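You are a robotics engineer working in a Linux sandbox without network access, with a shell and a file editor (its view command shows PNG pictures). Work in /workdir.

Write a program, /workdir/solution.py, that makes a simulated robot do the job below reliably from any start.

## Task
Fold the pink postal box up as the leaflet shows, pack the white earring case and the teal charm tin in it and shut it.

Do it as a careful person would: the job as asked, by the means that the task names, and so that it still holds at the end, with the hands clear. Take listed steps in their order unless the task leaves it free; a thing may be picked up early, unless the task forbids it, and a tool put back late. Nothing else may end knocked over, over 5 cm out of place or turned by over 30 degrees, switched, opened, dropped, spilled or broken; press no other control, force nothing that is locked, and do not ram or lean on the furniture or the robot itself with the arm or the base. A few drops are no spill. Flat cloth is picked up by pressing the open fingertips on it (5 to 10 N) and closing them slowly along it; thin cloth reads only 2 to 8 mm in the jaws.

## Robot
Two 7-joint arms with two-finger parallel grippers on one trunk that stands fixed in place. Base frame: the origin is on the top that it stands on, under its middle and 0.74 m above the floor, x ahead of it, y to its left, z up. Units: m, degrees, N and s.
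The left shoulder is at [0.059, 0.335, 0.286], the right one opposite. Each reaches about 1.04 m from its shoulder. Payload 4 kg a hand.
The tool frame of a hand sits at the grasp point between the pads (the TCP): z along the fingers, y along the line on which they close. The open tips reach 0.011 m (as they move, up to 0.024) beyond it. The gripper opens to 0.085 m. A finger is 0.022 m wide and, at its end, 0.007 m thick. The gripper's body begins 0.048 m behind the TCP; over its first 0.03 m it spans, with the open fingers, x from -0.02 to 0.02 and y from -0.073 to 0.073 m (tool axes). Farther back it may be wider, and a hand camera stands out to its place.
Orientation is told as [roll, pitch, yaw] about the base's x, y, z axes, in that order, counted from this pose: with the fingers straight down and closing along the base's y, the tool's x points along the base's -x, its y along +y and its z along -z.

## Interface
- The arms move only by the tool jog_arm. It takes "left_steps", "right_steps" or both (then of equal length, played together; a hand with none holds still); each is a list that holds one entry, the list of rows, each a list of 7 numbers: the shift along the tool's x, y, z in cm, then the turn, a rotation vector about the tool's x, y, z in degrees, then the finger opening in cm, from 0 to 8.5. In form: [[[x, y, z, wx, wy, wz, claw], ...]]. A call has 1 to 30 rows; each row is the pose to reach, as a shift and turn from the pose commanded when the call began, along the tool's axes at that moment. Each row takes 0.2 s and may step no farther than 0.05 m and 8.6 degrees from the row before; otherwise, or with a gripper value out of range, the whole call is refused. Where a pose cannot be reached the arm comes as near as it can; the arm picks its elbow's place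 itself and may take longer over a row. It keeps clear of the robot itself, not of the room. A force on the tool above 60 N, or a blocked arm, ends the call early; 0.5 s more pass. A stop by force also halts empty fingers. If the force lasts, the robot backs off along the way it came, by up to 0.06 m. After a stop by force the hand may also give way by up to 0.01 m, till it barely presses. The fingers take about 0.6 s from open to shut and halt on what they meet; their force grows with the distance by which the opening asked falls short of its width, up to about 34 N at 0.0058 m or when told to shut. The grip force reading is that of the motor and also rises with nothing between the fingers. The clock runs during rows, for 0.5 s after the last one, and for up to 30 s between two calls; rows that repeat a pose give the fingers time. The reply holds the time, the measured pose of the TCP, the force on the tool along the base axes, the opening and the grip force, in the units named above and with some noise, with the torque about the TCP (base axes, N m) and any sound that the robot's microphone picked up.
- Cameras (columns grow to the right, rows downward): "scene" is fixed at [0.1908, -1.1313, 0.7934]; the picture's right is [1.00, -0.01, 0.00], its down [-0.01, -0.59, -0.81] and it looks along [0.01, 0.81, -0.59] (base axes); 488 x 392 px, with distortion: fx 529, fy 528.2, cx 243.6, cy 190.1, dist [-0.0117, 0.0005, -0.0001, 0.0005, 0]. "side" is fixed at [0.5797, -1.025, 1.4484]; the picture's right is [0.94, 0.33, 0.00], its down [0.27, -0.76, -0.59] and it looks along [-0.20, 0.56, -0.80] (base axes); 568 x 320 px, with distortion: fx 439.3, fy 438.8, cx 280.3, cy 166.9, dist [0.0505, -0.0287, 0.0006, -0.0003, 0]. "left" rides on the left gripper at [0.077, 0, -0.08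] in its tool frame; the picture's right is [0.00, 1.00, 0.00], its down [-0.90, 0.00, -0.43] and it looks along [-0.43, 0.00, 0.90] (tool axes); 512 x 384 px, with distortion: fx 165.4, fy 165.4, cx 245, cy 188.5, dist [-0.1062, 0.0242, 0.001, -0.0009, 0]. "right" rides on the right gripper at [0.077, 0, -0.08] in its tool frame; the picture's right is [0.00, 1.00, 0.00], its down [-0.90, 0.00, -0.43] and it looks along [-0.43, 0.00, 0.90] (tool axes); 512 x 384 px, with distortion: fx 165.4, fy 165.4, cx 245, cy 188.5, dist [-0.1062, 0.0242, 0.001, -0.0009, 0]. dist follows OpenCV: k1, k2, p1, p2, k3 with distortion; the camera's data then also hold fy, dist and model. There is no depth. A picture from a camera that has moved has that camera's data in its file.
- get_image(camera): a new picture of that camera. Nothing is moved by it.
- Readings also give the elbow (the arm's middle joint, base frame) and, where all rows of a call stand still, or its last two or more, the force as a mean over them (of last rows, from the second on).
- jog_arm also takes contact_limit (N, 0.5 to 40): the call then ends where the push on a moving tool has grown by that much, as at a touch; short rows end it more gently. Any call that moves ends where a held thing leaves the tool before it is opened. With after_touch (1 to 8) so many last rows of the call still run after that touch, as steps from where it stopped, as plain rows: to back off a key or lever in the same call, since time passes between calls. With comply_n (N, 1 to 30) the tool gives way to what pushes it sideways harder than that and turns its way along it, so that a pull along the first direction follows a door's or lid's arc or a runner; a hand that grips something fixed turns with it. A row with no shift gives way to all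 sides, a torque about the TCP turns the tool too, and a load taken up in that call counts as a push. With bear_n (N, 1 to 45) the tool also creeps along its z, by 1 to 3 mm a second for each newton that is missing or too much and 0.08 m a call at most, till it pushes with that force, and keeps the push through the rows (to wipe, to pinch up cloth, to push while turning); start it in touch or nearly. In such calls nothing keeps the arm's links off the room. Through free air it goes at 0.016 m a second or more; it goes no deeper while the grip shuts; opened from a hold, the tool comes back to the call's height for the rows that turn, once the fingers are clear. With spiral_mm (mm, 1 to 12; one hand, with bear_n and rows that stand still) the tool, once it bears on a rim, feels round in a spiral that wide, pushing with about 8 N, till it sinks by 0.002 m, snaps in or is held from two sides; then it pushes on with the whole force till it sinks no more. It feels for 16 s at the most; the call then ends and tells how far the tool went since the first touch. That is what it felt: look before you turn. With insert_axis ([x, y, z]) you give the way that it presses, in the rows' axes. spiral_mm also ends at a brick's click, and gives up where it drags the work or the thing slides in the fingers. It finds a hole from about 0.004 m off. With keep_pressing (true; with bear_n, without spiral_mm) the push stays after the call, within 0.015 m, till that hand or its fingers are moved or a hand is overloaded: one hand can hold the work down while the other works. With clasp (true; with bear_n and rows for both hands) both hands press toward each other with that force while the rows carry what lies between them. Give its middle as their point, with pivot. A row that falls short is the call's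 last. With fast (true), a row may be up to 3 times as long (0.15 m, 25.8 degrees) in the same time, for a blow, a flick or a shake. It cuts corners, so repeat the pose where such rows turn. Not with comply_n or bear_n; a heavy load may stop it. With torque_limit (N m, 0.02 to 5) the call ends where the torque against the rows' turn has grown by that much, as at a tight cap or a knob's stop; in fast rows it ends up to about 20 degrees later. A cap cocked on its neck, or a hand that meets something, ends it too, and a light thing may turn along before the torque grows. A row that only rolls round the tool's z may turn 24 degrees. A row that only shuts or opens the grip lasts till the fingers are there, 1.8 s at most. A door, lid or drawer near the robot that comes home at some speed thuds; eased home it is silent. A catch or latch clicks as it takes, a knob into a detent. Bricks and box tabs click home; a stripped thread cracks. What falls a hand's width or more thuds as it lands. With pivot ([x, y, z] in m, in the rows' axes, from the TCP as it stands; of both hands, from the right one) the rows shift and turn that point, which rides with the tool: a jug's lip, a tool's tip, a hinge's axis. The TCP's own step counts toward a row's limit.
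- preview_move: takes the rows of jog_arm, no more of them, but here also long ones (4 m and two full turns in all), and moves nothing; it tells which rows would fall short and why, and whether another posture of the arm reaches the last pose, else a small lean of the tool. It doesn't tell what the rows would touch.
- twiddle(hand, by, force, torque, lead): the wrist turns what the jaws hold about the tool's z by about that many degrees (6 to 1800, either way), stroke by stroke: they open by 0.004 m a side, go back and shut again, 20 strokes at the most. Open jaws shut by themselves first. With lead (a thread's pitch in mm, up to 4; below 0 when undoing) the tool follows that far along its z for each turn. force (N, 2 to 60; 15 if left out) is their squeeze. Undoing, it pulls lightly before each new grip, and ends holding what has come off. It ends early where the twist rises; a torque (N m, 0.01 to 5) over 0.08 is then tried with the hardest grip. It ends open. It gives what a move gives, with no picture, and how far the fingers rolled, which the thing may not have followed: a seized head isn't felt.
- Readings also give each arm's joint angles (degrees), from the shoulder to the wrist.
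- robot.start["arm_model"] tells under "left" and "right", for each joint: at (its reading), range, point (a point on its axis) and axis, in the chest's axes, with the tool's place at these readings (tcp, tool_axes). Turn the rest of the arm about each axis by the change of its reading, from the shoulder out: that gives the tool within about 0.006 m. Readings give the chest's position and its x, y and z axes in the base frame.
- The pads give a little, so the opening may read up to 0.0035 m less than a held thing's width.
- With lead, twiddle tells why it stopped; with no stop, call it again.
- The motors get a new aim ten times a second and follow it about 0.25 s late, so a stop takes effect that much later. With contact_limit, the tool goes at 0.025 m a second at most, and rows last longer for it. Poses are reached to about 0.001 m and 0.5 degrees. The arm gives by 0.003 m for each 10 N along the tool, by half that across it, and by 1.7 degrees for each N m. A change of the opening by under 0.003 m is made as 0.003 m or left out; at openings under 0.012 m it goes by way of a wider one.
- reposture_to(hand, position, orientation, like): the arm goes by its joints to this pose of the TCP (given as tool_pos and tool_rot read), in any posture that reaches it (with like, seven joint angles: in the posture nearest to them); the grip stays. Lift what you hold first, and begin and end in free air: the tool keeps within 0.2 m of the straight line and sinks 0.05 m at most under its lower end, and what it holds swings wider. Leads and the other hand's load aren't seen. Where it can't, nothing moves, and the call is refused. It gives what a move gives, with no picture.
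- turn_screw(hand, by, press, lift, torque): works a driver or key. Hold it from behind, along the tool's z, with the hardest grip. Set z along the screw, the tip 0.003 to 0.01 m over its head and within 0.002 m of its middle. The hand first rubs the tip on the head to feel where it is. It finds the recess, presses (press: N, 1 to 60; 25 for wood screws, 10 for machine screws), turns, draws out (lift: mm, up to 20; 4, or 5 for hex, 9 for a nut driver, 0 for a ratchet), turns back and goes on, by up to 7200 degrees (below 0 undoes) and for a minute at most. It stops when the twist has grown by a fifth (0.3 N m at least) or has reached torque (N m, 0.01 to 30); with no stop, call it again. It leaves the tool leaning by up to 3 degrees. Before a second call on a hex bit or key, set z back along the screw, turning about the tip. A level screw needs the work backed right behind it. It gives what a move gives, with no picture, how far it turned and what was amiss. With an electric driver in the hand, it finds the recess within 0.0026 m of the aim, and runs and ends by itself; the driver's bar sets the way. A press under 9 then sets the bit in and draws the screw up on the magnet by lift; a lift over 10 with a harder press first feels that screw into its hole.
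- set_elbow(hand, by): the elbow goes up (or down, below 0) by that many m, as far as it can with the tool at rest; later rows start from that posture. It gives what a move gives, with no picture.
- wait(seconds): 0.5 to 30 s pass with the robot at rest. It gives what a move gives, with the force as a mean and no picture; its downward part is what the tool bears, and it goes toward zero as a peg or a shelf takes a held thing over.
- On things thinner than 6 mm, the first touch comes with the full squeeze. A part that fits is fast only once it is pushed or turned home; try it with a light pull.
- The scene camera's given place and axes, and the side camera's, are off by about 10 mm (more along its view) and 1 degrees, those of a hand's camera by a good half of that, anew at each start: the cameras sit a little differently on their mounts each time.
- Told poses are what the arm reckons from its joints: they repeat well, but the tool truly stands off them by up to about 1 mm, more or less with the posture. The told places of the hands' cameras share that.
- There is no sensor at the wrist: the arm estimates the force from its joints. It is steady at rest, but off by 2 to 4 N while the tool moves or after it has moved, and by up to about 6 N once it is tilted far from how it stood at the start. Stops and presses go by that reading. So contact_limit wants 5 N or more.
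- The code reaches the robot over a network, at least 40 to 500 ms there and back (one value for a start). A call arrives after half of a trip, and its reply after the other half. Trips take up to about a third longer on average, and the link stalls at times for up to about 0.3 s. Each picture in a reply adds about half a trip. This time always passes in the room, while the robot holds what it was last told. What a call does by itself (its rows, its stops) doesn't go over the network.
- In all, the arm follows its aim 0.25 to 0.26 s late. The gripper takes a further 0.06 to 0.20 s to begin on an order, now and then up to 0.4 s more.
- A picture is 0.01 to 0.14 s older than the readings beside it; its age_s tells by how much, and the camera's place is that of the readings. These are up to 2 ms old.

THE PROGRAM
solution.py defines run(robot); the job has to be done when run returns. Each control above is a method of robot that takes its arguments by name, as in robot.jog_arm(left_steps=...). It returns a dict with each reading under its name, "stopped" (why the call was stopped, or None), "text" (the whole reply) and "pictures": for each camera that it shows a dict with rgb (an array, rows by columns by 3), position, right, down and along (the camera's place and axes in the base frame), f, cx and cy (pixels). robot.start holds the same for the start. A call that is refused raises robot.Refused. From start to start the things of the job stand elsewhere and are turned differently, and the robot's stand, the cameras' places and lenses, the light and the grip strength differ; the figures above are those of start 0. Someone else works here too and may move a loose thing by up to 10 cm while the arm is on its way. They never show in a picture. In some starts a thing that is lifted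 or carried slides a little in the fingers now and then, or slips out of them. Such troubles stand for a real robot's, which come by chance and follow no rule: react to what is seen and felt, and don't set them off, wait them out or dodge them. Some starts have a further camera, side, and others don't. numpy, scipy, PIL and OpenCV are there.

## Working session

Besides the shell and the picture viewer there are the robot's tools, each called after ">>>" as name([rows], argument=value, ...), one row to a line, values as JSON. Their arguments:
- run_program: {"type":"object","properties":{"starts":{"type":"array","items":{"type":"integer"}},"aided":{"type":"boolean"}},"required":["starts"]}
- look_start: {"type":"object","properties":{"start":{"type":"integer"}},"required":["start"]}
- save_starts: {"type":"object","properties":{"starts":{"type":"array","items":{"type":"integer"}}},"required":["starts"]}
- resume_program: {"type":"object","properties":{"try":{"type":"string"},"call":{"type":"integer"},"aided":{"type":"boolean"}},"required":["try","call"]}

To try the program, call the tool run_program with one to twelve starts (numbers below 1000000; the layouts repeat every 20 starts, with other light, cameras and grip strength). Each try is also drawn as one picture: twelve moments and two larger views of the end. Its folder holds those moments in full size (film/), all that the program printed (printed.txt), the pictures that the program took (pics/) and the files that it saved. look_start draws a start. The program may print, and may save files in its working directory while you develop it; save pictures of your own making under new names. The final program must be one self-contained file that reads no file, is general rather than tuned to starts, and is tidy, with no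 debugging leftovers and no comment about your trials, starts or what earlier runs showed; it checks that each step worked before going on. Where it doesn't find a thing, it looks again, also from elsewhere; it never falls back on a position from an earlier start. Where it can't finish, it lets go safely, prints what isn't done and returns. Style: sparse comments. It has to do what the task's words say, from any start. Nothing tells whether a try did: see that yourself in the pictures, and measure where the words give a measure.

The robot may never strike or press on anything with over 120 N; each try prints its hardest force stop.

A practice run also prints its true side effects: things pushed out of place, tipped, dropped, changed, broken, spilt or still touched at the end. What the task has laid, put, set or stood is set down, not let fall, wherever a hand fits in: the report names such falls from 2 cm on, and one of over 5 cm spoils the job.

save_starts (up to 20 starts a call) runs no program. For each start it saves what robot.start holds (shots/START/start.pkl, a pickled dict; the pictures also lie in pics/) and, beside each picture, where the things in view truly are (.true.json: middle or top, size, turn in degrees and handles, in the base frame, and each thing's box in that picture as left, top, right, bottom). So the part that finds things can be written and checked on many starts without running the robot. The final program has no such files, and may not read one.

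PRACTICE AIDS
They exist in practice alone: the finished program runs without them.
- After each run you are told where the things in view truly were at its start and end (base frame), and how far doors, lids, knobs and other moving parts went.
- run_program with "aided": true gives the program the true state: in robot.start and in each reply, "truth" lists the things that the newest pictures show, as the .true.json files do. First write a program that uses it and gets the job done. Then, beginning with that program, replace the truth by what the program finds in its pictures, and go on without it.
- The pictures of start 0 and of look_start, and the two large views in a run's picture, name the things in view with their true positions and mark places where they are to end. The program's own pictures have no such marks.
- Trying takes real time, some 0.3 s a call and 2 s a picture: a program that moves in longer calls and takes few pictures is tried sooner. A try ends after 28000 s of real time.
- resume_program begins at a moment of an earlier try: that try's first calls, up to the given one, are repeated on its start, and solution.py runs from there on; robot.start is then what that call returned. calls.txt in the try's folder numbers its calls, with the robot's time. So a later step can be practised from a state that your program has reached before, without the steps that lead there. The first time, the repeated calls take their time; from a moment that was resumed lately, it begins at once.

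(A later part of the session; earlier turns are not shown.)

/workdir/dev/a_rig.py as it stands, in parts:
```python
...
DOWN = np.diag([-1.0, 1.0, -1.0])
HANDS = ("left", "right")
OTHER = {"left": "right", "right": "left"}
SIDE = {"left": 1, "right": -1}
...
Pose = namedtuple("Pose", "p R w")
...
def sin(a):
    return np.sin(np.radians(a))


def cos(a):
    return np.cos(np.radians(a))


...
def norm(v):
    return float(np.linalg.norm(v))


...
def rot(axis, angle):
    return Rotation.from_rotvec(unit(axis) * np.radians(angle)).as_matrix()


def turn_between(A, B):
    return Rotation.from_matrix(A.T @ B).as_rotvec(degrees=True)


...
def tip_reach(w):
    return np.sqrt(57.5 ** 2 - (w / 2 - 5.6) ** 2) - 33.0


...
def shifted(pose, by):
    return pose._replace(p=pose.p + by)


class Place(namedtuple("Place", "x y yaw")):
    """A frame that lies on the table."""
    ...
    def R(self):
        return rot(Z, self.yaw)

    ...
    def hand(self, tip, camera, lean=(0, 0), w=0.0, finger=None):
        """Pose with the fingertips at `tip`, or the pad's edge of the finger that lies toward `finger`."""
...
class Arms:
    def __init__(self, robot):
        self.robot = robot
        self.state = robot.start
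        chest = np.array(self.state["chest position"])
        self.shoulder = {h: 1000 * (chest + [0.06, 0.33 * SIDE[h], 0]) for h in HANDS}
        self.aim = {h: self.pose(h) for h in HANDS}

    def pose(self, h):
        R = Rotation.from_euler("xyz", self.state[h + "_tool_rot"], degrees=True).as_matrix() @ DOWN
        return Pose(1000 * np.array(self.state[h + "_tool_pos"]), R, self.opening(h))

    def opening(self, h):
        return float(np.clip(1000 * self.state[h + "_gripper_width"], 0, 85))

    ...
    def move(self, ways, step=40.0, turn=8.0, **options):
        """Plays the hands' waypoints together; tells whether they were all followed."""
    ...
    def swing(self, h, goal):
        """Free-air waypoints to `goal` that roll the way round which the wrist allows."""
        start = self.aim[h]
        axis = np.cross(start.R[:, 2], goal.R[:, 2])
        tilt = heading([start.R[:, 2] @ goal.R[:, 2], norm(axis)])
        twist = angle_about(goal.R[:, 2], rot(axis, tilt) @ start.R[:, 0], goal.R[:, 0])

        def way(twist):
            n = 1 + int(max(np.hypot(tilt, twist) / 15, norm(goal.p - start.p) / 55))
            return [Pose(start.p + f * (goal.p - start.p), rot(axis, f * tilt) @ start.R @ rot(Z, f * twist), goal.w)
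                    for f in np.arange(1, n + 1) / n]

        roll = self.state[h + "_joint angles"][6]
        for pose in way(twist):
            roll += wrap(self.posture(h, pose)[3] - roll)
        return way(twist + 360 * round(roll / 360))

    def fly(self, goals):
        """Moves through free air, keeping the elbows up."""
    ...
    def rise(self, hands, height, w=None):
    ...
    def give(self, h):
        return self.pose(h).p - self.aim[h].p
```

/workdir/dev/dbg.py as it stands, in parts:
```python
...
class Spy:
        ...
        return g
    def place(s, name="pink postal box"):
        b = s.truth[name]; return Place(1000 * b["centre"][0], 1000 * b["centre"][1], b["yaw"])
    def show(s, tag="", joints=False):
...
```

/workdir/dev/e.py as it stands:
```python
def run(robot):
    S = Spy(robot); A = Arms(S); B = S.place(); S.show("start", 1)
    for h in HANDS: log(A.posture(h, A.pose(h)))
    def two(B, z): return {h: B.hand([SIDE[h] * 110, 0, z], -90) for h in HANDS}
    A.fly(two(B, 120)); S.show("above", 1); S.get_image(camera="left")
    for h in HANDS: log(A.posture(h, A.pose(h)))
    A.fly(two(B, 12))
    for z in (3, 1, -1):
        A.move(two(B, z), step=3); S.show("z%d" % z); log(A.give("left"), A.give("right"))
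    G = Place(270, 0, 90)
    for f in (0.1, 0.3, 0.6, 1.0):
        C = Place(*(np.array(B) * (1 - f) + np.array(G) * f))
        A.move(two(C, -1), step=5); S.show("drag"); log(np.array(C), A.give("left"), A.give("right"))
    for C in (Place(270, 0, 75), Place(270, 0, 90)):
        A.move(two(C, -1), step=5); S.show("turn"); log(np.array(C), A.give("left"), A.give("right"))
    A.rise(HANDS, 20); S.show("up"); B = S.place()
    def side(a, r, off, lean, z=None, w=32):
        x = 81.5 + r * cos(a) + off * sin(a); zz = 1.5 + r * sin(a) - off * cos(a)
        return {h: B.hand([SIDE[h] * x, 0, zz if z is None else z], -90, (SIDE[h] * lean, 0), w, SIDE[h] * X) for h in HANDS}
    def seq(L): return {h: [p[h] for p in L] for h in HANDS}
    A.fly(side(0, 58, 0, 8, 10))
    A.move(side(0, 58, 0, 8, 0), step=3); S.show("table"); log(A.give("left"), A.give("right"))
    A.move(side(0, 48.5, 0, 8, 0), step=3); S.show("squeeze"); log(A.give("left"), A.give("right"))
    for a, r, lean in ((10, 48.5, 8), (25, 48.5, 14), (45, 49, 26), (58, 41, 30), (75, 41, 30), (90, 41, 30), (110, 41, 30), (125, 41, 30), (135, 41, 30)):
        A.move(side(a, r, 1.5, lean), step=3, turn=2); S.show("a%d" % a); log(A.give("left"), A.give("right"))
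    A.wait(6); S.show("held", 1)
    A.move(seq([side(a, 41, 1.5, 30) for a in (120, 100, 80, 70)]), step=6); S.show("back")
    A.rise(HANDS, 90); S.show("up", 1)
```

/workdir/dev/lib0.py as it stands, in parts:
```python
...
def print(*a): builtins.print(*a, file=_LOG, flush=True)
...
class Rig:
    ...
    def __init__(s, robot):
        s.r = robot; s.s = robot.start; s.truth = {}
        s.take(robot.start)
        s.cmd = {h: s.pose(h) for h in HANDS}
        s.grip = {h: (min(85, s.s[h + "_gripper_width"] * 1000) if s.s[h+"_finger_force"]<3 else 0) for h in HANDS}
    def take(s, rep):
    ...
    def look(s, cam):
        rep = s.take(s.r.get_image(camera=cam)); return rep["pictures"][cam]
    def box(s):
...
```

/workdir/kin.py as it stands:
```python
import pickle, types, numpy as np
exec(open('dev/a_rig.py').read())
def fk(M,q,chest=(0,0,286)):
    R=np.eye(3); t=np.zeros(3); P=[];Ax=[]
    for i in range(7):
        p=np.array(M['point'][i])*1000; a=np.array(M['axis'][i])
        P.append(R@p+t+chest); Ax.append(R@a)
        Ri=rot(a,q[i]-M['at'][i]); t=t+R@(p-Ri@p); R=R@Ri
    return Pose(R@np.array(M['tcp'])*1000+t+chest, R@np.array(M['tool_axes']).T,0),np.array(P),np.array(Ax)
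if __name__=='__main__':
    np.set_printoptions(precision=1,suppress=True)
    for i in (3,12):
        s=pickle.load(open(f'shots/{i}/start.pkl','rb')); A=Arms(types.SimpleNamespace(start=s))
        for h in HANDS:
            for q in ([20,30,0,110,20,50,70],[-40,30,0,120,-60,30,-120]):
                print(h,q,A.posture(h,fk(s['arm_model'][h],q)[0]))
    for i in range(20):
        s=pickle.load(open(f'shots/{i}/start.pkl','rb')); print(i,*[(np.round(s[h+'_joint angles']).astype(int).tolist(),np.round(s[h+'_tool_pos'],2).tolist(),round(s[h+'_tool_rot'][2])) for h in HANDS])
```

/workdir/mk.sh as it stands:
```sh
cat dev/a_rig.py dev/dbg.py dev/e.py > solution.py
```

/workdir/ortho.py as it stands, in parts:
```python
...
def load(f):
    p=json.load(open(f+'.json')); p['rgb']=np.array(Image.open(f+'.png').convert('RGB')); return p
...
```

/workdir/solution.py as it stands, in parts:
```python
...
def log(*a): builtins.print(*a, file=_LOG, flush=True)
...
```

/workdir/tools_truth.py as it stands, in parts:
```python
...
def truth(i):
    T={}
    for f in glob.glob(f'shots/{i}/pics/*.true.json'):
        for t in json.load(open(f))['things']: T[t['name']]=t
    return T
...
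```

```bash
cd /workdir; cat runs/$(ls runs | tail -1)/log.txt
```

```text
#0 start t=0 [213.  51.   2.] 87.0 0  F [0.0, 0.0, 0.0] [0.0, 0.0, 0.0] [ -12.   13.   28.   87.   -6.   81. -139.] [ 50.  24.   1.  77.  -1.  80. 132.]
(541.1714792928393, array([136.5, 381.8, 696.5]), np.float64(80.98707432179289), np.float64(-146.03112292241144))
(581.2341444060309, array([ 172. , -201.5,  670.6]), np.float64(79.70933609607009), np.float64(131.11118116998108))
   #1 jog_arm 3.1s None ['left hand out of reach, approached as far as the arm can: row 7 (row 7: joint 6, 7 at its end (1 is at the shoulder); short by 0.005 m and 6.0 degrees)']
   #2 set_elbow 0.8s None ['left hand out of reach, approached as far as the arm can: row 1']
   #3 set_elbow 2.3s None ['right hand out of reach, approached as far as the arm can: row 1']
   #4 jog_arm 0.7s None ['left hand out of reach, approached as far as the arm can: row 1 (row 1: joint 6, 7 at its end (1 is at the shoulder); short by 0.012 m and 14.0 degrees)']
   #5 set_elbow 0.8s None ['left hand out of reach, approached as far as the arm can: row 1']
   #6 jog_arm 0.8s None ['left hand out of reach, approached as far as the arm can: row 1 (row 1: joint 6, 7 at its end (1 is at the shoulder); short by 0.012 m and 14.0 degrees)']
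   #7 set_elbow 0.8s None ['left hand out of reach, approached as far as the arm can: row 1']
   #8 jog_arm 0.9s None ['left hand out of reach, approached as far as the arm can: row 1 (row 1: joint 6, 7 at its end (1 is at the shoulder); short by 0.012 m and 14.0 degrees)']
   #9 set_elbow 0.9s None ['left hand out of reach, approached as far as the arm can: row 1']
   #10 jog_arm 0.7s None ['left hand out of reach, approached as far as the arm can: row 1 (row 1: joint 6, 7 at its end (1 is at the shoulder); short by 0.012 m and 14.0 degrees)']
   #11 set_elbow 0.9s None ['left hand out of reach, approached as far as the arm can: row 1']
   #12 jog_arm 0.7s None ['left hand out of reach, approached as far as the arm can: row 1 (row 1: joint 6, 7 at its end (1 is at the shoulder); short by 0.012 m and 14.0 degrees)']
   #13 set_elbow 0.9s None ['left hand out of reach, approached as far as the arm can: row 1']
   #14 set_elbow 1.5s None ['right hand out of reach, approached as far as the arm can: row 1']
```

```bash
cd /workdir && sed -i 's/return way(twist + 360 \* round(roll \/ 360))/return way(twist - SIDE[h] * 360 * round(roll \/ 360))/' dev/a_rig.py && cat > mock.py <<'EOF'
"""kinematic dry run: python3 mock.py start"""
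import sys, pickle, os, numpy as np
from kin import *
from tools_truth import truth
from scipy.spatial import cKDTree
def cloud(w):
    P=[]; t=tip_reach(w)
    def box(x0,x1,y0,y1,d0,d1,ref=24):
        for x in np.linspace(x0,x1,max(2,int((x1-x0)/10)+1)):
            for y in np.linspace(y0,y1,max(2,int(abs(y1-y0)/10)+1)):
                for d in np.linspace(d0,d1,max(2,int((d1-d0)/10)+1)): P.append((x,y,ref-d))
    def cyl(r,d0,d1):
        for d in np.arange(d0,d1,10):
            for a in range(0,360,15): P.append((r*cos(a),r*sin(a),24-d))
    for s in (1,-1):
        box(-11,11,s*w/2,s*(w/2+5),0,7,t); box(-11,11,s*w/2,s*(w/2+13),7,42,t)
        for f in np.linspace(0,1,6): 
            y=(w/2+32)*(1-f)+(67+w/14)*f; box(-18,18,s*(y-15),s*y,48+47*f,50+47*f,t*(1-f)+24*f)
    box(-21,21,-45,45,72,133); cyl(39,133,175); cyl(44,175,330); box(-60,-30,-15,15,113,152); box(65,105,-22,22,100,148); box(40,92,-45,45,168,208)
    return np.array(P)
class Refused(Exception): pass
class Mock:
    Refused=Refused
    def __init__(s,i):
        s.start=pickle.load(open(f'/workdir/shots/{i}/start.pkl','rb')); s.M=s.start['arm_model']
        s.T=list(truth(i).values()); s.start['truth']=s.T; s.t=0; s.n=0
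        s.q={h:np.array(s.start[h+'_joint angles'],float) for h in HANDS}; s.w={h:85. for h in HANDS}
        s.cmd={h:fk(s.M[h],s.q[h])[0] for h in HANDS}; s.hook=None
    def jac(s,h,q):
        p,P,A=fk(s.M[h],q); return p,P,np.vstack([np.cross(A,p.p-P).T/1000,A.T])
    def ik(s,h,goal,q=None,it=8):
        q=s.q[h].copy() if q is None else np.array(q,float); lo,hi=np.array(s.M[h]['range']).T
        for _ in range(it):
            p,P,J=s.jac(h,q); e=np.r_[(goal.p-p.p)/1000,np.radians(p.R@turn_between(p.R,goal.R))]
            if norm(e)<1e-4: break
            dq=np.degrees(J.T@np.linalg.solve(J@J.T+1e-4*np.eye(6),e)); q=np.clip(q+dq*min(1,20/abs(dq).max()),lo,hi)
        return q,norm(e[:3])<.003 and norm(e[3:])<.03
    def rep(s,text=''):
        r={'t':s.t,'stopped':None,'text':text,'truth':s.T,'chest position':[0,0,.286]}
        for h in HANDS:
            p,P,A=fk(s.M[h],s.q[h])
            r.update({h+'_tool_pos':p.p/1000,h+'_tool_rot':Rotation.from_matrix(p.R@DOWN).as_euler('xyz',degrees=True),h+'_force':[0,0,0],h+'_gripper_width':s.w[h]/1000,h+'_finger_force':0,h+'_joint angles':s.q[h].copy(),h+'_elbow':P[3]/1000})
        return r
    def points(s,h):
        p,P,A=fk(s.M[h],s.q[h]); k=round(s.w[h]/5)*5
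        if k not in CL: CL[k]=cloud(k)
        return CL[k]@p.R.T+p.p,P
    def check(s,W):
        C={h:s.points(h) for h in HANDS}
        d=cKDTree(C['left'][0]).query(C['right'][0],distance_upper_bound=80)[0].min(); W['hands']=min(W.get('hands',99),d)
        F={h:np.linspace(C[h][1][3],C[h][1][5],12) for h in HANDS}
        W['arms']=min(W.get('arms',99),cKDTree(F['left']).query(F['right'])[0].min()-100,*[cKDTree(C[OTHER[h]][0]).query(F[h])[0].min()-50 for h in HANDS])
        for h in HANDS:
            c=C[h][0]
            W['wall']=min(W.get('wall',99),470-max(c[:,1].max(),F[h][:,1].max()+50))
            W['mast']=min(W.get('mast',99),(np.hypot(c[:,0],c[:,1])-50)[c[:,2]<130].min(initial=99))
            W['base']=min(W.get('base',99),(np.hypot(c[:,0]-60,abs(c[:,1])-330)-55).min())
            W['table']=min(W.get('table',99),c[:,2].min()+30)
            if s.hook: s.hook(h,c,W)
    def jog_arm(s,fast=False,**kw):
        text=''; W={}; rows={h:kw[h+'_steps'][0] for h in HANDS if h+'_steps' in kw}; c0=dict(s.cmd); bad=set()
        for h,r in rows.items():
            r=np.array([[0]*7]+r); lim=3 if fast else 1
            if len(r)>31 or np.linalg.norm(np.diff(r[:,:3],axis=0),axis=1).max()>5*lim or r[:,6].max()>8.5 or r[:,6].min()<0: raise Refused('rows')
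        for k in range(len(r)-1):
            for h in rows:
                x=np.array(rows[h][k]); g=Pose(c0[h].p+c0[h].R@x[:3]*10,c0[h].R@rot(x[3:6],norm(x[3:6])),0)
                q,ok=s.ik(h,g)
                if abs(q-s.q[h]).max()>45: text+='%s jump %s; '%(h,np.round(q-s.q[h]))
                s.q[h]=q; s.cmd[h]=g; s.w[h]=x[6]*10
                if not ok and h not in bad: bad.add(h); text+=h+' hand out of reach row %d %s; '%(k,np.round(q))
            s.check(W); s.t+=.2
        for h in bad: s.cmd[h]=fk(s.M[h],s.q[h])[0]
        s.t+=.7
        return s.rep(text+' '.join('%s=%.0f'%x for x in W.items() if x[1]<25))
    def set_elbow(s,hand,by):
        h=hand
        for _ in range(60):
            p,P,J=s.jac(h,s.q[h]); n=np.linalg.svd(J)[2][-1]; best=None
            for sg in (3,-3):
                q,ok=s.ik(h,s.cmd[h],s.q[h]+sg*n)
                if ok and fk(s.M[h],q)[1][3][2]>P[3][2]+.1: best=q
            if best is None: break
            s.q[h]=best
        s.t+=1.5; return s.rep()
    def reposture_to(s,hand,position,orientation,like):
        s.cmd[hand]=Pose(np.array(position)*1000,Rotation.from_euler('xyz',orientation,degrees=True).as_matrix()@DOWN,0)
        s.q[hand],ok=s.ik(hand,s.cmd[hand],like,60); s.t+=7
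        if not ok: raise Refused('reposture')
        return s.rep()
    def wait(s,seconds): s.t+=seconds; return s.rep()
    def get_image(s,camera): return {'truth':s.T,'pictures':{camera:s.start['pictures'][camera]}}
CL={}
if __name__=='__main__':
    src=open('solution.py').read(); m=Mock(int(sys.argv[1])); os.chdir('/tmp'); G={}; exec(compile(src,'/workdir/solution.py','exec'),G)
    try: G['run'](m)
    finally: os.system("grep -B1 '^   #' /tmp/log.txt | grep -v '^--' | cut -c1-200 | head -%s"%(sys.argv[2] if len(sys.argv)>2 else 40)); print('t',m.t)
EOF
sh mk.sh; python3 mock.py 12
```

```text
(581.2341444060309, array([ 172. , -201.5,  670.6]), np.float64(79.70933609607009), np.float64(131.11118116998108))
   #1 jog_arm 2.7s None ['wall=-124']
(351.6872300747417, array([ 110.1, -237.6,  693.4]), np.float64(40.381142056227226), np.float64(-64.47317832885257))
   #4 jog_arm 1.1s None ['left hand out of reach row 1 [ 43.  28.  -5. 145.  19.   7. -63.]; ']
   #5 jog_arm 0.9s None ['left hand out of reach row 0 [ 43.  28.  -5. 145.  19.   7. -63.]; ']
   #6 jog_arm 0.9s None ['left hand out of reach row 0 [ 43.  28.  -5. 145.  19.   7. -63.]; ']
   #7 jog_arm 0.9s None ['left hand out of reach row 0 [ 43.  28.  -5. 145.  19.   7. -63.]; ']
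   #8 jog_arm 0.9s None ['left hand out of reach row 0 [ 43.  28.  -5. 145.  19.   7. -63.]; ']
   #9 jog_arm 0.9s None ['left hand out of reach row 0 [ 43.  28.  -5. 145.  20.   7. -63.]; ']
t 9.6Traceback (most recent call last):
  File "/workdir/mock.py", line 96, in <module>
    try: G['run'](m)
         ~~~~~~~~^^^
  File "/workdir/solution.py", line 255, in run
    A.fly(two(B, 12))
    ~~~~~^^^^^^^^^^^^
  File "/workdir/solution.py", line 198, in fly
    raise Failed("a hand could not get to its place")
Failed: a hand could not get to its place
```

```bash
cd /workdir && sed -i 's/B.hand(\[SIDE\[h\] \* 110, 0, z\], -90)/B.hand([SIDE[h] * 100, -50, z], -90)/' dev/e.py && sh mk.sh; python3 mock.py 12;  sed -i 's/A.rise(HANDS, 20); S.show("up"); B = S.place()/A.rise(HANDS, 20); S.show("up"); B = G/' solution.py; python3 mock.py 12; tail -4 /tmp/log.txt; sh mk.sh
```

```text
(581.2341444060309, array([ 172. , -201.5,  670.6]), np.float64(79.70933609607009), np.float64(131.11118116998108))
   #1 jog_arm 2.7s None ['wall=-123']
#14 up t=19 [213.  51.   2.] 87.0 0  F [0, 0, 0] [0, 0, 0]
   #15 jog_arm 1.3s None ['left hand out of reach row 2 [ 24.  28. -12. 145.  17.  -4. -49.]; ']
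   #16 jog_arm 1.1s None ['left hand out of reach row 0 [ 24.  28. -12. 145.  17.  -4. -49.]; ']
   #17 jog_arm 1.1s None ['left hand out of reach row 0 [ 24.  28. -12. 145.  17.  -4. -49.]; ']
   #18 jog_arm 1.1s None ['left hand out of reach row 0 [ 24.  28. -12. 145.  17.  -4. -49.]; ']
   #19 jog_arm 1.1s None ['left hand out of reach row 0 [ 24.  28. -12. 145.  17.  -4. -49.]; ']
   #20 jog_arm 1.1s None ['left hand out of reach row 0 [ 24.  28. -12. 145.  17.  -4. -49.]; ']
t 26.099999999999962
(581.2341444060309, array([ 172. , -201.5,  670.6]), np.float64(79.70933609607009), np.float64(131.11118116998108))
   #1 jog_arm 2.7s None ['wall=-123']
[ 0. -0. -0.] [ 0.  0. -0.]
   #20 jog_arm 2.1s None ['left hand out of reach row 5 [ -5.  35. -37. 145.  19.  -5. -44.]; right hand out of reach row 5 [-11.  38. -47. 145. -44.  -7.  18.]; ']
[0. 0. 0.] [0. 0. 0.]
   #21 jog_arm 1.7s None ['left hand out of reach row 0 [ -8.  36. -39. 145.  20.  -7. -43.]; right hand out of reach row 0 [-15.  41. -51. 145. -42. -10.  18.]; ']
[0. 0. 0.] [0. 0. 0.]
   #22 jog_arm 2.1s None ['left hand out of reach row 1 [-10.  39. -41. 145.  21. -10. -43.]; right hand out of reach row 2 [-18.  45. -55. 145. -40. -13.  18.]; ']
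#27 held t=45 [213.  51.   2.] 87.0 0  F [0, 0, 0] [0, 0, 0] [  3.  39. -37. 143.  15. -13. -45.] [ -8.  48. -55. 143. -44. -17.  14.]
   #28 jog_arm 2.7s None ['left hand out of reach row 6 [ -7.  38. -41. 145.  19. -10. -44.]; right hand out of reach row 7 [-16.  44. -55. 145. -42. -12.  17.]; ']
#28 back t=47 [213.  51.   2.] 87.0 0  F [0, 0, 0] [0, 0, 0]
   #29 jog_arm 1.1s None ['wall=4']
t 48.30000000000005
   #28 jog_arm 2.7s None ['left hand out of reach row 6 [ -7.  38. -41. 145.  19. -10. -44.]; right hand out of reach row 7 [-16.  44. -55. 145. -42. -12.  17.]; ']
#28 back t=47 [213.  51.   2.] 87.0 0  F [0, 0, 0] [0, 0, 0]
   #29 jog_arm 1.1s None ['wall=4']
#29 up t=48 [213.  51.   2.] 87.0 0  F [0, 0, 0] [0, 0, 0] [-20.  33. -56. 143.  20.   1. -47.] [-19.  32. -54. 143. -45.   2.  17.]Traceback (most recent call last):
  File "/workdir/mock.py", line 96, in <module>
    try: G['run'](m)
         ~~~~~~~~^^^
  File "/workdir/solution.py", line 269, in run
    A.fly(side(0, 58, 0, 8, 10))
    ~~~~~^^^^^^^^^^^^^^^^^^^^^^^
  File "/workdir/solution.py", line 198, in fly
    raise Failed("a hand could not get to its place")
Failed: a hand could not get to its place
```

```bash
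cd /workdir && sed -i 's/B.hand(\[SIDE\[h\] \* x, 0, zz if z is None else z\], -90, (SIDE\[h\] \* lean, 0)/B.hand([SIDE[h] * x, -35, zz if z is None else z], -90, (SIDE[h] * lean, -(lean - 8) \/ 5)/; s/Place(270/Place(280/g' dev/e.py && python3 - <<'EOF'
s=open('/workdir/dev/dbg.py').read()
s=s.replace("""    def place(s, name="pink postal box"):
""","""    def place(s, mock=None, name="pink postal box"):
        if mock is not None and type(s.r).__name__ == "Mock": return mock
""")
open('/workdir/dev/dbg.py','w').write(s)
EOF
sed -i 's/S.show("up"); B = S.place()/S.show("up"); B = S.place(G)/' dev/e.py; sh mk.sh; python3 mock.py 12
```

```text
(581.2341444060309, array([ 172. , -201.5,  670.6]), np.float64(79.70933609607009), np.float64(131.11118116998108))
   #1 jog_arm 2.7s None ['wall=-123']
[-0. -0. -0.] [0. 0. 0.]
   #20 jog_arm 2.1s None ['wall=8']
[-0. -0.  0.] [-0.  0. -0.]
   #21 jog_arm 1.5s None ['wall=-15']
[-0. -0. -0.] [0. 0. 0.]
   #22 jog_arm 1.7s None ['wall=-13']
[-0. -0.  0.] [-0.  0. -0.]
   #23 jog_arm 1.5s None ['wall=-3']
[-0. -0.  0.] [-0.  0. -0.]
   #24 jog_arm 1.7s None ['wall=8']
[-0.  0.  0.] [-0.  0.  0.]
   #25 jog_arm 1.5s None ['wall=24']
#27 held t=44 [213.  51.   2.] 87.0 0  F [0, 0, 0] [0, 0, 0] [ -8.  44. -45. 132.   9.   4. -34.] [ -1.  40. -34. 132. -65.   9.  39.]
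   #28 jog_arm 2.7s None ['wall=-9']
#28 back t=46 [213.  51.   2.] 87.0 0  F [0, 0, 0] [0, 0, 0]
   #29 jog_arm 1.1s None ['wall=-26']
t 47.500000000000036
```

>>> run_program(starts=[12], aided=true)

```text
start 12: the program ran to its end; ended at 49 s after 30 calls; force stops 0; side effects: none; picture: runs/017_start12/film.png
truly, at the start (base frame, m): pink postal box middle [0.213, 0.051, 0.002], turned 87.0 degrees; white earring case middle [0.225, 0.277, 0.017], turned 68.0 degrees; pink postal box inside top [0.211, 0.051, 0.003], turned 87.0 degrees; teal charm tin middle [0.306, 0.243, 0.017], turned 68.0 degrees; pink postal box inner wall middle [0.362, 0.044, 0.002], turned to -0.0 degrees (shut 90.0, open 0.0); pink postal box wall top middle [0.334, 0.046, 0.002], turned to -0.0 degrees (shut 90.0, open 0.0); pink postal box front wall middle [0.305, 0.047, 0.002], turned to -0.0 degrees (shut 90.0, open 0.0); pink postal box left front ear middle [0.3, -0.06, 0.002], turned to -0.0 degrees (shut 90.0, open 0.0); pink postal box right front ear middle [0.31, 0.154, 0.002], turned to -0.0 degrees (shut 90.0, open 0.0); pink postal box left side middle [0.208, -0.056, 0.002], turned to -0.0 degrees (shut 90.0, open 0.0); pink postal box right side middle [0.218, 0.158, 0.002], turned to -0.0 degrees (shut 90.0, open 0.0); order board middle [0.267, 0.26, 0.006], turned 68.0 degrees; pink postal box back wall middle [0.121, 0.055, 0.002], turned to -0.0 degrees (shut 90.0, open 0.0); pink postal box left back ear middle [0.116, -0.052, 0.002], turned to 0.0 degrees (shut 90.0, open 0.0); pink postal box right back ear middle [0.126, 0.162, 0.002], turned to 0.0 degrees (shut 90.0, open 0.0)
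truly, at the end (base frame, m): pink postal box middle [0.259, 0.034, 0.002], turned 93.0 degrees; white earring case middle [0.225, 0.277, 0.017], turned 68.0 degrees; pink postal box inside top [0.258, 0.034, 0.003], turned 93.0 degrees; teal charm tin middle [0.306, 0.243, 0.017], turned 68.0 degrees; pink postal box left side middle [0.265, -0.068, 0.017], turned to 37.6 degrees (shut 90.0, open 0.0); pink postal box left front ear middle [0.357, -0.063, 0.017], turned to 0.0 degrees (shut 90.0, open 0.0); pink postal box right front ear middle [0.346, 0.144, 0.011], turned to 0.3 degrees (shut 90.0, open 0.0); pink postal box right side middle [0.254, 0.139, 0.011], turned to 22.6 degrees (shut 90.0, open 0.0); pink postal box front wall middle [0.351, 0.039, 0.002], turned to 0.2 degrees (shut 90.0, open 0.0); pink postal box wall top middle [0.38, 0.04, 0.002], turned to -0.0 degrees (shut 90.0, open 0.0); pink postal box left back ear middle [0.173, -0.073, 0.017], turned to 0.0 degrees (shut 90.0, open 0.0); pink postal box inner wall middle [0.409, 0.042, 0.002], turned to -0.0 degrees (shut 90.0, open 0.0); pink postal box right back ear middle [0.162, 0.134, 0.011], turned to 0.0 degrees (shut 90.0, open 0.0); order board middle [0.267, 0.26, 0.006], turned 68.0 degrees; pink postal box back wall middle [0.167, 0.029, 0.002], turned to -0.0 degrees (shut 90.0, open 0.0); pink postal box left lid wing middle [0.082, -0.072, 0.002], turned to 0.1 degrees (shut 90.0, open 0.0)
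truly, parts that move: pink postal box inner wall turns from 90 (shut) to 0 (open) degrees: -0 at the start, -0 to -0 on the way, -0 at the end; pink postal box wall top turns from 90 (shut) to 0 (open) degrees: -0 at the start, -0 to -0 on the way, -0 at the end; pink postal box front wall turns from 90 (shut) to 0 (open) degrees: -0 at the start, -0 to 0.7 on the way, 0.2 at the end; pink postal box left front ear turns from 90 (shut) to 0 (open) degrees: -0 at the start, -0 to 0.3 on the way, 0 at the end; pink postal box right front ear turns from 90 (shut) to 0 (open) degrees: -0 at the start, -0 to 0.4 on the way, 0.3 at the end; pink postal box left side turns from 90 (shut) to 0 (open) degrees: -0 at the start, -0 to 47.6 on the way, 37.6 at the end; pink postal box right side turns from 90 (shut) to 0 (open) degrees: -0 at the start, -0 to 48.3 on the way, 22.6 at the end; pink postal box back wall turns from 90 (shut) to 0 (open) degrees: -0 at the start, -0.7 to 1.8 on the way, -0 at the end
```

```bash
cd /workdir; cat runs/$(ls runs | tail -1)/log.txt
```

```text
#0 start t=0 [213.  51.   2.] 87.0 0  F [0.0, 0.0, 0.0] [0.0, 0.0, 0.0] [ -12.   13.   28.   87.   -6.   81. -139.] [ 50.  24.   1.  77.  -1.  80. 132.]
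(541.1714792928393, array([136.5, 381.8, 696.5]), np.float64(80.98707432179289), np.float64(-146.03112292241144))
(581.2341444060309, array([ 172. , -201.5,  670.6]), np.float64(79.70933609607009), np.float64(131.11118116998108))
   #2 set_elbow 2.7s None ['right hand out of reach, approached as far as the arm can: row 1']
#3 above t=7 [213.  51.   2.] 87.0 0  F [0.3, 1.2, 0.7] [0.0, -0.3, 1.3] [ 26.  12. -17. 130.   5.  39. -44.] [ 84.  20.  38. 121. -18.  44. -38.]
(324.7538666056585, array([120.4, 277.1, 699.1]), np.float64(39.09293852876101), np.float64(-37.65278670885688))
(381.0767021634831, array([ 135.6, -223.8,  686. ]), np.float64(42.38021479614095), np.float64(-57.91908377075627))
#6 z3 t=10 [213.  51.   2.] 87.0 0  F [-0.4, 0.0, 0.3] [-0.3, 0.2, 0.1]
[-0.3 -0.5 -0.1] [-0.2  1.  -0. ]
#7 z1 t=11 [213.  51.   2.] 87.0 0  F [-0.7, 0.5, 5.5] [-0.4, -0.6, 3.7]
[-0.2 -0.6  1.7] [0.1 1.2 1.2]
#8 z-1 t=12 [213.  51.   2.] 87.0 0  F [-1.4, 1.1, 11.4] [-0.8, -1.7, 8.0]
[-0.2 -0.6  3.5] [0.1 1.2 3.1]
#9 drag t=13 [217.  48.   2.] 88.0 0  F [-4.7, 4.9, 14.1] [-3.7, 2.5, 6.1]
[219.7  45.9  87.3] [-2.3  1.5  3.6] [-0.8  2.5  3.4]
#10 drag t=14 [229.  40.   2.] 88.0 0  F [-6.7, 3.5, 13.9] [-3.1, 1.8, 9.4]
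[233.1  35.7  87.9] [-2.3  1.7  3.4] [-1.2  2.5  3.3]
#11 drag t=16 [248.  27.   2.] 88.0 0  F [-4.2, 2.5, 12.7] [-2.8, 0.3, 9.5]
[253.2  20.4  88.8] [-1.2  1.   3.5] [-0.4  2.4  3.5]
#12 drag t=18 [268.  11.   2.] 89.0 0  F [-4.2, 1.1, 9.9] [-5.0, 1.8, 9.5]
[280.   0.  90.] [-1.1  0.4  3.8] [-1.5  2.5  3.4]
#13 turn t=20 [269.  13.   2.] 79.0 0  F [-4.1, 1.5, 9.0] [3.4, 1.8, 8.3]
[280   0  75] [-1.2  0.4  3.7] [3.6 2.4 3.4]
#14 turn t=22 [267.  11.   2.] 89.0 0  F [2.8, -2.1, 6.4] [-4.4, -1.2, 8.0]
[280   0  90] [ 2.4 -1.7  3.7] [-2.3  0.4  3.3]
#15 up t=22 [267.  11.   2.] 89.0 0  F [0.2, -0.6, -0.9] [-0.3, -0.4, -0.6]
#17 table t=25 [267.  11.   2.] 89.0 0  F [-0.9, 0.1, 6.9] [0.1, -0.2, 1.2]
[-0.   0.5  0.5] [-0.1  0.1  0.2]
#18 squeeze t=26 [267.  12.   2.] 89.0 0  F [-0.3, 3.3, 4.3] [-0.2, -2.3, 0.9]
[-0.2  2.9  0.7] [-0.2 -0.8  0.2]
#19 a10 t=27 [267.  11.   8.] 89.0 1  F [-0.8, 3.9, -0.9] [-0.4, -4.2, -1.3]
[-0.4  2.9 -1.9] [ 0.1 -1.4 -1.1]
#20 a25 t=29 [267.  12.  19.] 89.0 1 ls=1 rs=2 F [0.9, 8.6, -1.5] [-1.4, -9.2, -1.6]
[-0.8  5.4 -1.7] [ 0.1 -3.7 -0.8]
#21 a45 t=31 [268.  16.  10.] 89.0 6 bw=2 ls=13 rs=48 F [0.8, 9.5, 3.0] [0.4, -11.4, 0.0]
[0.1 4.6 0.2] [ 0.2 -4.6 -0.4]
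#22 a58 t=32 [268.  12.   2.] 89.0 0 ls=48 rs=48 F [-1.4, 20.0, 16.9] [-1.4, -18.6, 12.8]
[0.4 9.4 3.9] [ 0.6 -7.2  3.4]
#23 a75 t=34 [259.  34.   2.] 93.0 0 ls=38 rs=23 F [-1.0, -0.2, -1.2] [0.6, -1.0, -0.3]
[ 0.5  0.6 -0.7] [ 0.5 -0.2 -0.6]
#24 a90 t=35 [259.  34.   2.] 93.0 0 ls=38 rs=23 F [-1.8, 0.7, -1.6] [0.6, -1.1, -0.2]
[ 0.5  0.4 -0.8] [-0.1 -0.6  0.1]
#25 a110 t=36 [259.  34.   2.] 93.0 0 ls=38 rs=23 F [-1.0, 0.1, -0.8] [-0.3, -0.2, 0.3]
[ 0.2  0.9 -0.7] [-0.1 -0.1  0.2]
#26 a125 t=38 [259.  34.   2.] 93.0 0 ls=38 rs=23 F [0.1, -0.3, 0.0] [0.3, 0.5, -0.4]
[ 0.4  0.8 -0.7] [ 0.1 -0.1  0.6]
#27 a135 t=39 [259.  34.   2.] 93.0 0 ls=38 rs=23 F [-1.3, 0.4, -0.8] [0.5, -0.3, 0.4]
[-0.   0.5 -1. ] [ 0.3 -0.3  0.1]
#28 held t=46 [259.  34.   2.] 93.0 0 ls=38 rs=23 F [-1.3, 0.4, -0.7] [0.5, -0.5, 0.4] [-10.  44. -46. 134.  10.   4. -33.] [ -5.  43. -44. 134. -60.   0.  32.]
#29 back t=48 [259.  34.   2.] 93.0 0 ls=38 rs=23 F [0.3, 0.3, -0.8] [-0.9, -0.3, -0.5]
#30 up t=49 [259.  34.   2.] 93.0 0 ls=38 rs=23 F [-1.1, -0.2, -0.4] [-0.2, 0.0, -0.9] [-27.  38. -58. 134.   9.  16. -30.] [ -6.  28. -32. 135. -52.  20.  26.]
```

```bash
cd /workdir && for r in 007 009 010; do echo == $r; cut -c1-170 runs/${r}_start10/log.txt | head -32; done
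```

```text
== 007
x 0 h=0.2 [-1.7, 0.1, 4.6] [0.1, -0.1, 0.0]
x 8 h=0.6 [-0.9, 0.7, 4.1] [7.9, 0.1, 0.0]
x 15 h=1.1 [-1.5, 0.3, 5.0] [15.0, 0.0, 0.0]
x 25 h=2.0 [-3.3, -0.6, 6.2] [24.9, 0.0, 0.1]
x 35 h=2.7 [-3.2, -1.5, 3.3] [35.3, 0.1, -0.2]
x 45 h=3.5 [-4.2, -1.9, 6.2] [44.9, -0.1, 0.0]
x 55 h=5.5 [-3.3, -1.8, 6.3] [55.0, -0.1, 0.0]
y -8 h=1.6 [0.0, 0.3, 5.9] [-0.1, -7.7, 0.1]
y -15 h=2.9 [1.2, 0.6, 4.0] [0.0, -15.2, -0.1]
  TXT ['right hand out of reach, approached as far as the arm can: row 2 (row 2: joint 4 at its end (1 is at the shoulder); short by 0.003 m and 5.0 degrees)']
  TXT ['right hand out of reach, approached as far as the arm can: row 1 (row 1: joint 4 at its end (1 is at the shoulder); short by 0.013 m and 5.0 degrees)']
y -25 h=8.3 [0.3, 1.2, -0.4] [0.1, -19.6, -0.1]
  TXT ['right hand out of reach, approached as far as the arm can: row 1 (row 1: joint 4 at its end (1 is at the shoulder); short by 0.012 m and 5.0 degrees)']
y 15 h=2.8 [0.0, -0.8, 4.6] [-0.1, 14.7, -0.1]
y 30 h=5.7 [-0.7, 1.1, 5.4] [0.1, 29.9, 0.4]
y 45 h=7.7 [-1.4, -0.2, 5.5] [0.2, 45.1, -0.2]
y 60 h=9.3 [0.8, 1.1, 8.1] [-0.1, 59.8, -0.3]
-134 t=82.6 [0.294, -0.085, 0.002] 109.0 0  FL [1.1, 1.4, 10.5] FR [0.6, -5.1, 9.5]
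[-1.3  3.3 -0.8] 0.0515
-133 t=83.6 [0.294, -0.085, 0.002] 109.0 0  FL [1.2, 1.4, 10.6] FR [0.5, -5.8, 9.5]
[-1.8  3.3 -0.9] 0.0521
-132 t=84.5 [0.294, -0.085, 0.002] 109.0 0  FL [1.2, 1.5, 10.8] FR [1.5, -4.7, 9.2]
[-1.5  2.9 -0.8] 0.0515
-131 t=85.5 [0.294, -0.085, 0.002] 109.0 0  FL [1.2, 1.4, 10.6] FR [1.7, -5.6, 9.6]
[-2.3  3.  -0.9] 0.0521
-130 t=86.5 [0.294, -0.085, 0.002] 109.0 0  FL [1.1, 1.3, 10.7] FR [1.6, -4.3, 7.1]
[-1.2  3.  -0.6] 0.0515
3 t=87.8 [0.294, -0.085, 0.002] 109.0 0  FL [1.2, 1.4, 10.7] FR [3.1, -3.0, 1.6]
  OFF right [-3.1 -1.7 -4.2]
6 t=88.8 [0.294, -0.085, 0.002] 109.0 0 ls=1 FL [1.2, 1.4, 10.9] FR [2.6, -3.5, -0.7]
  OFF right [-3.2 -2.  -4.3]
10 t=90.0 [0.294, -0.085, 0.002] 109.0 0 ls=5 FL [1.1, 1.6, 10.9] FR [1.6, -2.8, -2.2]
== 009
  OFF left [ 0.5 -0.5  6.9]
 t=4.1 [0.295, -0.086, 0.002] 109.0 0  FL [0.0, 5.3, 12.4] FR [-1.9, 1.4, 1.8]
-134 t=5.1 [0.295, -0.086, 0.002] 109.0 0  FL [0.0, 5.2, 12.5] FR [-0.7, 0.8, -0.4]
[-0.7 -0.   0.6] 0.0704
-132 t=6.1 [0.295, -0.086, 0.002] 109.0 0  FL [-0.2, 5.1, 12.6] FR [-1.2, 1.2, -1.1]
[-0.7 -0.3  0.6] 0.0704
-131 t=7.1 [0.295, -0.086, 0.002] 109.0 0  FL [0.0, 5.1, 12.4] FR [0.8, -0.4, -1.5]
[-1.4 -0.3  0.6] 0.0707
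-130 t=8.1 [0.295, -0.086, 0.002] 109.0 0  FL [-0.1, 5.0, 12.5] FR [1.8, -2.8, -1.4]
[-2.2 -0.5  0.6] 0.0713
-129 t=9.0 [0.295, -0.086, 0.002] 109.0 0  FL [0.0, 5.1, 12.5] FR [1.6, -2.8, -1.2]
[-3.  -0.4  0.6] 0.0713
-128 t=10.0 [0.295, -0.086, 0.002] 109.0 0  FL [-0.1, 5.2, 12.6] FR [1.9, -5.2, -1.0]
[-3.8 -0.5  0.5] 0.0716
5 t=11.2 [0.295, -0.086, 0.002] 109.0 0 ls=5 FL [0.0, 5.2, 12.6] FR [2.2, -6.9, -2.5]
[-3.8 -0.4  0.2] 0.0716 [0.33, -0.187, 0.004]
10 t=12.3 [0.295, -0.086, 0.002] 109.0 0 ls=9 FL [0.0, 5.2, 12.7] FR [2.6, -7.4, -2.2]
[-3.8 -0.3 -0.5] 0.0716 [0.33, -0.187, 0.005]
20 t=13.7 [0.295, -0.086, 0.002] 109.0 0 ls=19 FL [-0.1, 5.2, 12.7] FR [3.6, -6.7, -2.0]
[-3.3 -0.3  0.4] 0.0716 [0.329, -0.186, 0.01]
30 t=15.1 [0.295, -0.086, 0.002] 109.0 0 ls=28 FL [-0.2, 5.3, 12.6] FR [3.1, -6.6, -1.2]
[-3.7 -0.3  0.3] 0.0716 [0.328, -0.185, 0.014]
40 t=16.4 [0.295, -0.086, 0.002] 109.0 0 ls=38 FL [-0.2, 5.3, 12.9] FR [2.3, -7.5, 0.8]
[-3.5 -0.1  0.8] 0.0716 [0.328, -0.182, 0.017]
50 t=17.8 [0.295, -0.086, 0.002] 109.0 0 ls=47 FL [-0.2, 5.4, 12.7] FR [3.7, -6.3, 2.8]
[-3.3 -0.1  1.5] 0.0716 [0.327, -0.18, 0.02]
60 t=19.2 [0.295, -0.086, 0.002] 109.0 0 ls=57 FL [-0.3, 5.6, 12.9] FR [3.2, -6.0, 4.6]
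[-3.5 -0.1  1.6] 0.0719 [0.326, -0.176, 0.023]
rel t=20.6 [0.295, -0.086, 0.002] 109.0 0 ls=25 FL [-0.2, 5.4, 13.0] FR [-0.6, 0.0, -1.2]
5s t=26.4 [0.295, -0.086, 0.002] 109.0 0 ls=25 FL [-0.2, 5.0, 12.6] FR [-1.0, 0.3, -0.9]
25s t=47.1 [0.295, -0.086, 0.002] 109.0 0 ls=25 FL [0.3, 4.5, 12.1] FR [-0.9, 0.3, -0.8]
== 010
  OFF right [ 3.4 -6.7  2.7]
70 t=54.1 [0.293, -0.082, 0.002] 109.0 0 ls=67 FL [-0.6, 8.4, 12.9] FR [0.5, -4.1, 3.8]
  OFF right [ 3.2 -6.2  3.4]
rel t=57.0 [0.293, -0.082, 0.002] 109.0 0 ls=27 FL [-0.6, 8.4, 13.0] FR [3.5, -15.5, 7.3]
90 t=60.6 [0.293, -0.082, 0.002] 109.0 0 ls=86 FL [-0.6, 8.7, 13.1] FR [-0.6, -1.8, 1.8]
  OFF right [ 3.1 -6.1  3.2]
rel t=64.2 [0.293, -0.082, 0.002] 109.0 0 ls=27 FL [-0.5, 8.6, 13.2] FR [3.4, -14.0, 8.2]
105 t=68.4 [0.293, -0.082, 0.002] 109.0 0 ls=98 FL [-0.6, 8.4, 13.0] FR [1.1, -0.9, 2.5]
  OFF right [ 2.4 -4.5  3.8]
rel t=72.2 [0.293, -0.082, 0.002] 109.0 0 ls=37 FL [-0.4, 8.4, 13.2] FR [3.5, -11.9, 9.8]
120 t=76.6 [0.293, -0.082, 0.002] 109.0 0 ls=111 FL [-0.5, 8.2, 13.1] FR [1.0, -0.4, 1.4]
rel t=80.4 [0.293, -0.082, 0.002] 109.0 0 ls=57 FL [-0.3, 8.0, 12.9] FR [-0.2, 1.8, -1.1]
20s t=101.1 [0.294, -0.083, 0.002] 109.0 0 ls=57 FL [0.2, 6.5, 12.1] FR [-0.1, 1.1, -0.8]
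135 t=105.5 [0.294, -0.083, 0.002] 109.0 0 ls=129 FL [0.1, 6.2, 12.0] FR [-1.2, -2.6, -1.4]
rel t=109.2 [0.294, -0.083, 0.002] 109.0 0 ls=66 FL [0.1, 6.0, 12.0] FR [-2.3, -4.1, 9.4]
150 t=113.6 [0.294, -0.083, 0.002] 109.0 0 lbe=-8 lfe=-8 ls=139 FL [0.2, 6.0, 11.9] FR [0.4, -4.5, 5.7]
rel t=117.4 [0.294, -0.083, 0.002] 109.0 0 lbe=-1 lfe=-1 ls=80 FL [0.3, 5.8, 11.8] FR [-1.3, -1.0, 3.8]
  OFF right [ 1.4 -3.1  7.2]
165 t=121.8 [0.294, -0.083, 0.001] 109.0 0 lbe=-29 lfe=-29 ls=148 FL [0.3, 5.7, 11.5] FR [-0.4, -9.3, 20.3]
rel t=125.5 [0.294, -0.083, 0.002] 109.0 0 lbe=-21 lfe=-21 ls=93 FL [0.3, 5.7, 11.8] FR [0.3, 2.3, -0.9]
```

```bash
cd /workdir && cat > dev/e.py <<'EOF'

def fold_way(B, hinge, out, L, angles, s, lean, camera, squeeze=0.0, w=32):
    out = np.array(out, float); way = []
    for a in angles:
        u = out * cos(a) + Z * sin(a); n = out * sin(a) - Z * cos(a)
        pad = out * sin(lean) + Z * cos(lean) if a < 90 - lean else u
        tip = hinge + u * (L - squeeze) + n * 1.5 - pad * s
        tip[2] = max(tip[2], 0)
        way.append(B.hand(tip, camera, out[:2] * lean, w, out))
    return way

def run(robot):
    S = Spy(robot); A = Arms(S); S.get_image(camera="left"); B = S.place(Place(275, 0, 90)); S.show("start", 1)
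    def hold(h, xy, z, w=32, lean=10): return B.hand([xy[0], xy[1], z], -90, (SIDE[h] * lean, 0), w, SIDE[h] * X)
    for h in HANDS:
        o = OTHER[h]; k = SIDE[h]; out = k * X; hinge = np.array([k * 81.5, -30, 1.5])
        def W(angles, s, squeeze=0): return fold_way(B, hinge, out, 51, angles, s, 7, -90, squeeze)
        A.fly({o: hold(o, (-k * 55, 40), 75), h: shifted(W([0], 0, -8)[0], Z * 75)})
        A.fly({o: hold(o, (-k * 55, 40), 10), h: shifted(W([0], 0, -8)[0], Z * 8)})
        A.move({o: hold(o, (-k * 55, 40), -2), h: W([0], 0, -8)}, step=4); S.show("table"); log(A.give(o), A.give(h))
        A.move({h: W([0], 0, 5)}, step=5); S.show("squeeze"); log(A.give(o), A.give(h))
        A.move({h: W(range(8, 57, 8), 0, 5)}); S.show("lift"); log(A.give(o), A.give(h))
        A.move({h: W([45, 25, 18], 4, -6) + W([18], 11, -4)}); S.show("rel")
        A.move({h: W(range(25, 86, 10), 11)}); S.show("85"); log(A.give(o), A.give(h))
        A.move({h: W([95, 105, 115, 125, 132, 138], 11)}); S.show("138"); log(A.give(o), A.give(h))
        A.wait(5)
        A.move({h: W([125, 110, 95, 80, 70], 8)}); S.show("back", 1)
        A.rise(HANDS, 75); B = S.place(B)
    for h in HANDS:
        o = OTHER[h]; k = SIDE[h]
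        sg = 80; u = np.array([k * cos(sg), 0, sin(sg)]); n = np.array([-k * sin(sg), 0, cos(sg)]); c = np.array([k * 81.5, -63.3, 1.5])
        def ear(a, up=14, r=36, off=0):
            e = -Y * cos(a) + n * sin(a); m = -Y * sin(a) - n * cos(a)
            p = c + u * up + e * r + m * (1.5 + off + 11 * abs(sin(a)) + 13 * abs(cos(a)))
            return B.hand(p, -90, (k * 10, 0), 0)
        A.fly({o: hold(o, (-k * 55, 50), 75, 0), h: ear(0, 75, off=10)})
        A.fly({o: hold(o, (-k * 55, 50), 10, 0), h: ear(0, off=10)})
        A.move({o: hold(o, (-k * 55, 50), -1, 0)}, step=4); S.show("ear0")
        A.move({h: [ear(a) for a in range(0, 91, 15)]}); S.show("ear90"); log(A.give(o), A.give(h))
        A.move({h: [ear(a) for a in range(105, 151, 15)]}); S.show("ear150"); log(A.give(o), A.give(h))
        A.wait(5)
        A.move({h: [ear(a) for a in range(135, 59, -15)]}); S.show("back", 1)
        A.rise(HANDS, 75); B = S.place(B)
    S.get_image(camera="left"); S.show("end")
EOF
sh mk.sh; python3 mock.py 12; grep -n "" runs/017_start12/calls.txt | sed -n 13,17p | cut -c1-100
```

```text
#1 start t=0 [213.  51.   2.] 87.0 0  F [0.0, 0.0, 0.0] [0.0, 0.0, 0.0] [ -12.   13.   28.   87.   -6.   81. -139.] [ 50.  24.   1.  77.  -1.  80. 132.]
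   #2 jog_arm 2.7s None ['wall=-125']
[0. 0. 0.] [ 0. -0.  0.]
   #10 jog_arm 1.9s None ['hands=20']
[-0.  0.  0.] [-0. -0. -0.]
   #21 jog_arm 1.9s None ['hands=20']
t 75.10000000000022
13:13 19.6 s jog_arm
14:14 21.5 s jog_arm
15:15 22.4 s jog_arm
16:16 23.4 s jog_arm
17:17 24.7 s jog_arm
```

>>> resume_program(try="017_start12", call=15, aided=true)

```text
start 12: the program ran to its end; ended at 94 s after 40 calls; force stops 0; side effects: none; picture: runs/018_start12/film.png
truly, at the start (base frame, m): pink postal box middle [0.213, 0.051, 0.002], turned 87.0 degrees; white earring case middle [0.225, 0.277, 0.017], turned 68.0 degrees; pink postal box inside top [0.211, 0.051, 0.003], turned 87.0 degrees; teal charm tin middle [0.306, 0.243, 0.017], turned 68.0 degrees; pink postal box inner wall middle [0.362, 0.044, 0.002], turned to -0.0 degrees (shut 90.0, open 0.0); pink postal box wall top middle [0.334, 0.046, 0.002], turned to -0.0 degrees (shut 90.0, open 0.0); pink postal box front wall middle [0.305, 0.047, 0.002], turned to -0.0 degrees (shut 90.0, open 0.0); pink postal box left front ear middle [0.3, -0.06, 0.002], turned to -0.0 degrees (shut 90.0, open 0.0); pink postal box right front ear middle [0.31, 0.154, 0.002], turned to -0.0 degrees (shut 90.0, open 0.0); pink postal box left side middle [0.208, -0.056, 0.002], turned to -0.0 degrees (shut 90.0, open 0.0); pink postal box right side middle [0.218, 0.158, 0.002], turned to -0.0 degrees (shut 90.0, open 0.0); order board middle [0.267, 0.26, 0.006], turned 68.0 degrees; pink postal box back wall middle [0.121, 0.055, 0.002], turned to -0.0 degrees (shut 90.0, open 0.0); pink postal box left back ear middle [0.116, -0.052, 0.002], turned to 0.0 degrees (shut 90.0, open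 0.0); pink postal box right back ear middle [0.126, 0.162, 0.002], turned to 0.0 degrees (shut 90.0, open 0.0)
truly, at the end (base frame, m): pink postal box middle [0.268, 0.01, 0.002], turned 88.0 degrees; white earring case middle [0.225, 0.277, 0.017], turned 68.0 degrees; pink postal box inside top [0.266, 0.01, 0.003], turned 88.0 degrees; teal charm tin middle [0.306, 0.243, 0.017], turned 68.0 degrees; pink postal box right back ear middle [0.179, 0.104, 0.025], turned to -0.5 degrees (shut 90.0, open 0.0); pink postal box right side middle [0.271, 0.101, 0.025], turned to 67.9 degrees (shut 90.0, open 0.0); pink postal box left front ear middle [0.357, -0.1, 0.005], turned to -0.0 degrees (shut 90.0, open 0.0); pink postal box front wall middle [0.36, 0.007, 0.002], turned to 0.2 degrees (shut 90.0, open 0.0); pink postal box wall top middle [0.389, 0.006, 0.002], turned to -0.0 degrees (shut 90.0, open 0.0); pink postal box back wall middle [0.176, 0.012, 0.002], turned to 0.1 degrees (shut 90.0, open 0.0); pink postal box inner wall middle [0.418, 0.005, 0.002], turned to -0.0 degrees (shut 90.0, open 0.0); pink postal box right front ear middle [0.336, 0.072, 0.036], turned to 84.0 degrees (shut 90.0, open 0.0); pink postal box left side middle [0.265, -0.097, 0.005], turned to 7.0 degrees (shut 90.0, open 0.0); pink postal box right lid wing middle [0.089, 0.111, 0.002], turned to 0.1 degrees (shut 90.0, open 0.0); pink postal box lid middle [0.089, 0.015, 0.002], turned to -0.1 degrees (shut 90.0, open 0.0); pink postal box left back ear middle [0.173, -0.094, 0.005], turned to 0.1 degrees (shut 90.0, open 0.0)
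truly, parts that move: pink postal box inner wall turns from 90 (shut) to 0 (open) degrees: -0 at the start, -0 to -0 on the way, -0 at the end; pink postal box wall top turns from 90 (shut) to 0 (open) degrees: -0 at the start, -0 to -0 on the way, -0 at the end; pink postal box front wall turns from 90 (shut) to 0 (open) degrees: -0 at the start, -0 to 0.3 on the way, 0.2 at the end; pink postal box left front ear turns from 90 (shut) to 0 (open) degrees: -0 at the start, -0 to 0.3 on the way, -0 at the end; pink postal box right front ear turns from 90 (shut) to 0 (open) degrees: -0 at the start, -0.6 to 145.6 on the way, 84 at the end; pink postal box left side turns from 90 (shut) to 0 (open) degrees: -0 at the start, -0 to 7 on the way, 7 at the end; pink postal box right side turns from 90 (shut) to 0 (open) degrees: -0 at the start, -0 to 134.5 on the way, 67.9 at the end; pink postal box back wall turns from 90 (shut) to 0 (open) degrees: -0 at the start, -0 to 0.1 on the way, 0.1 at the end
```

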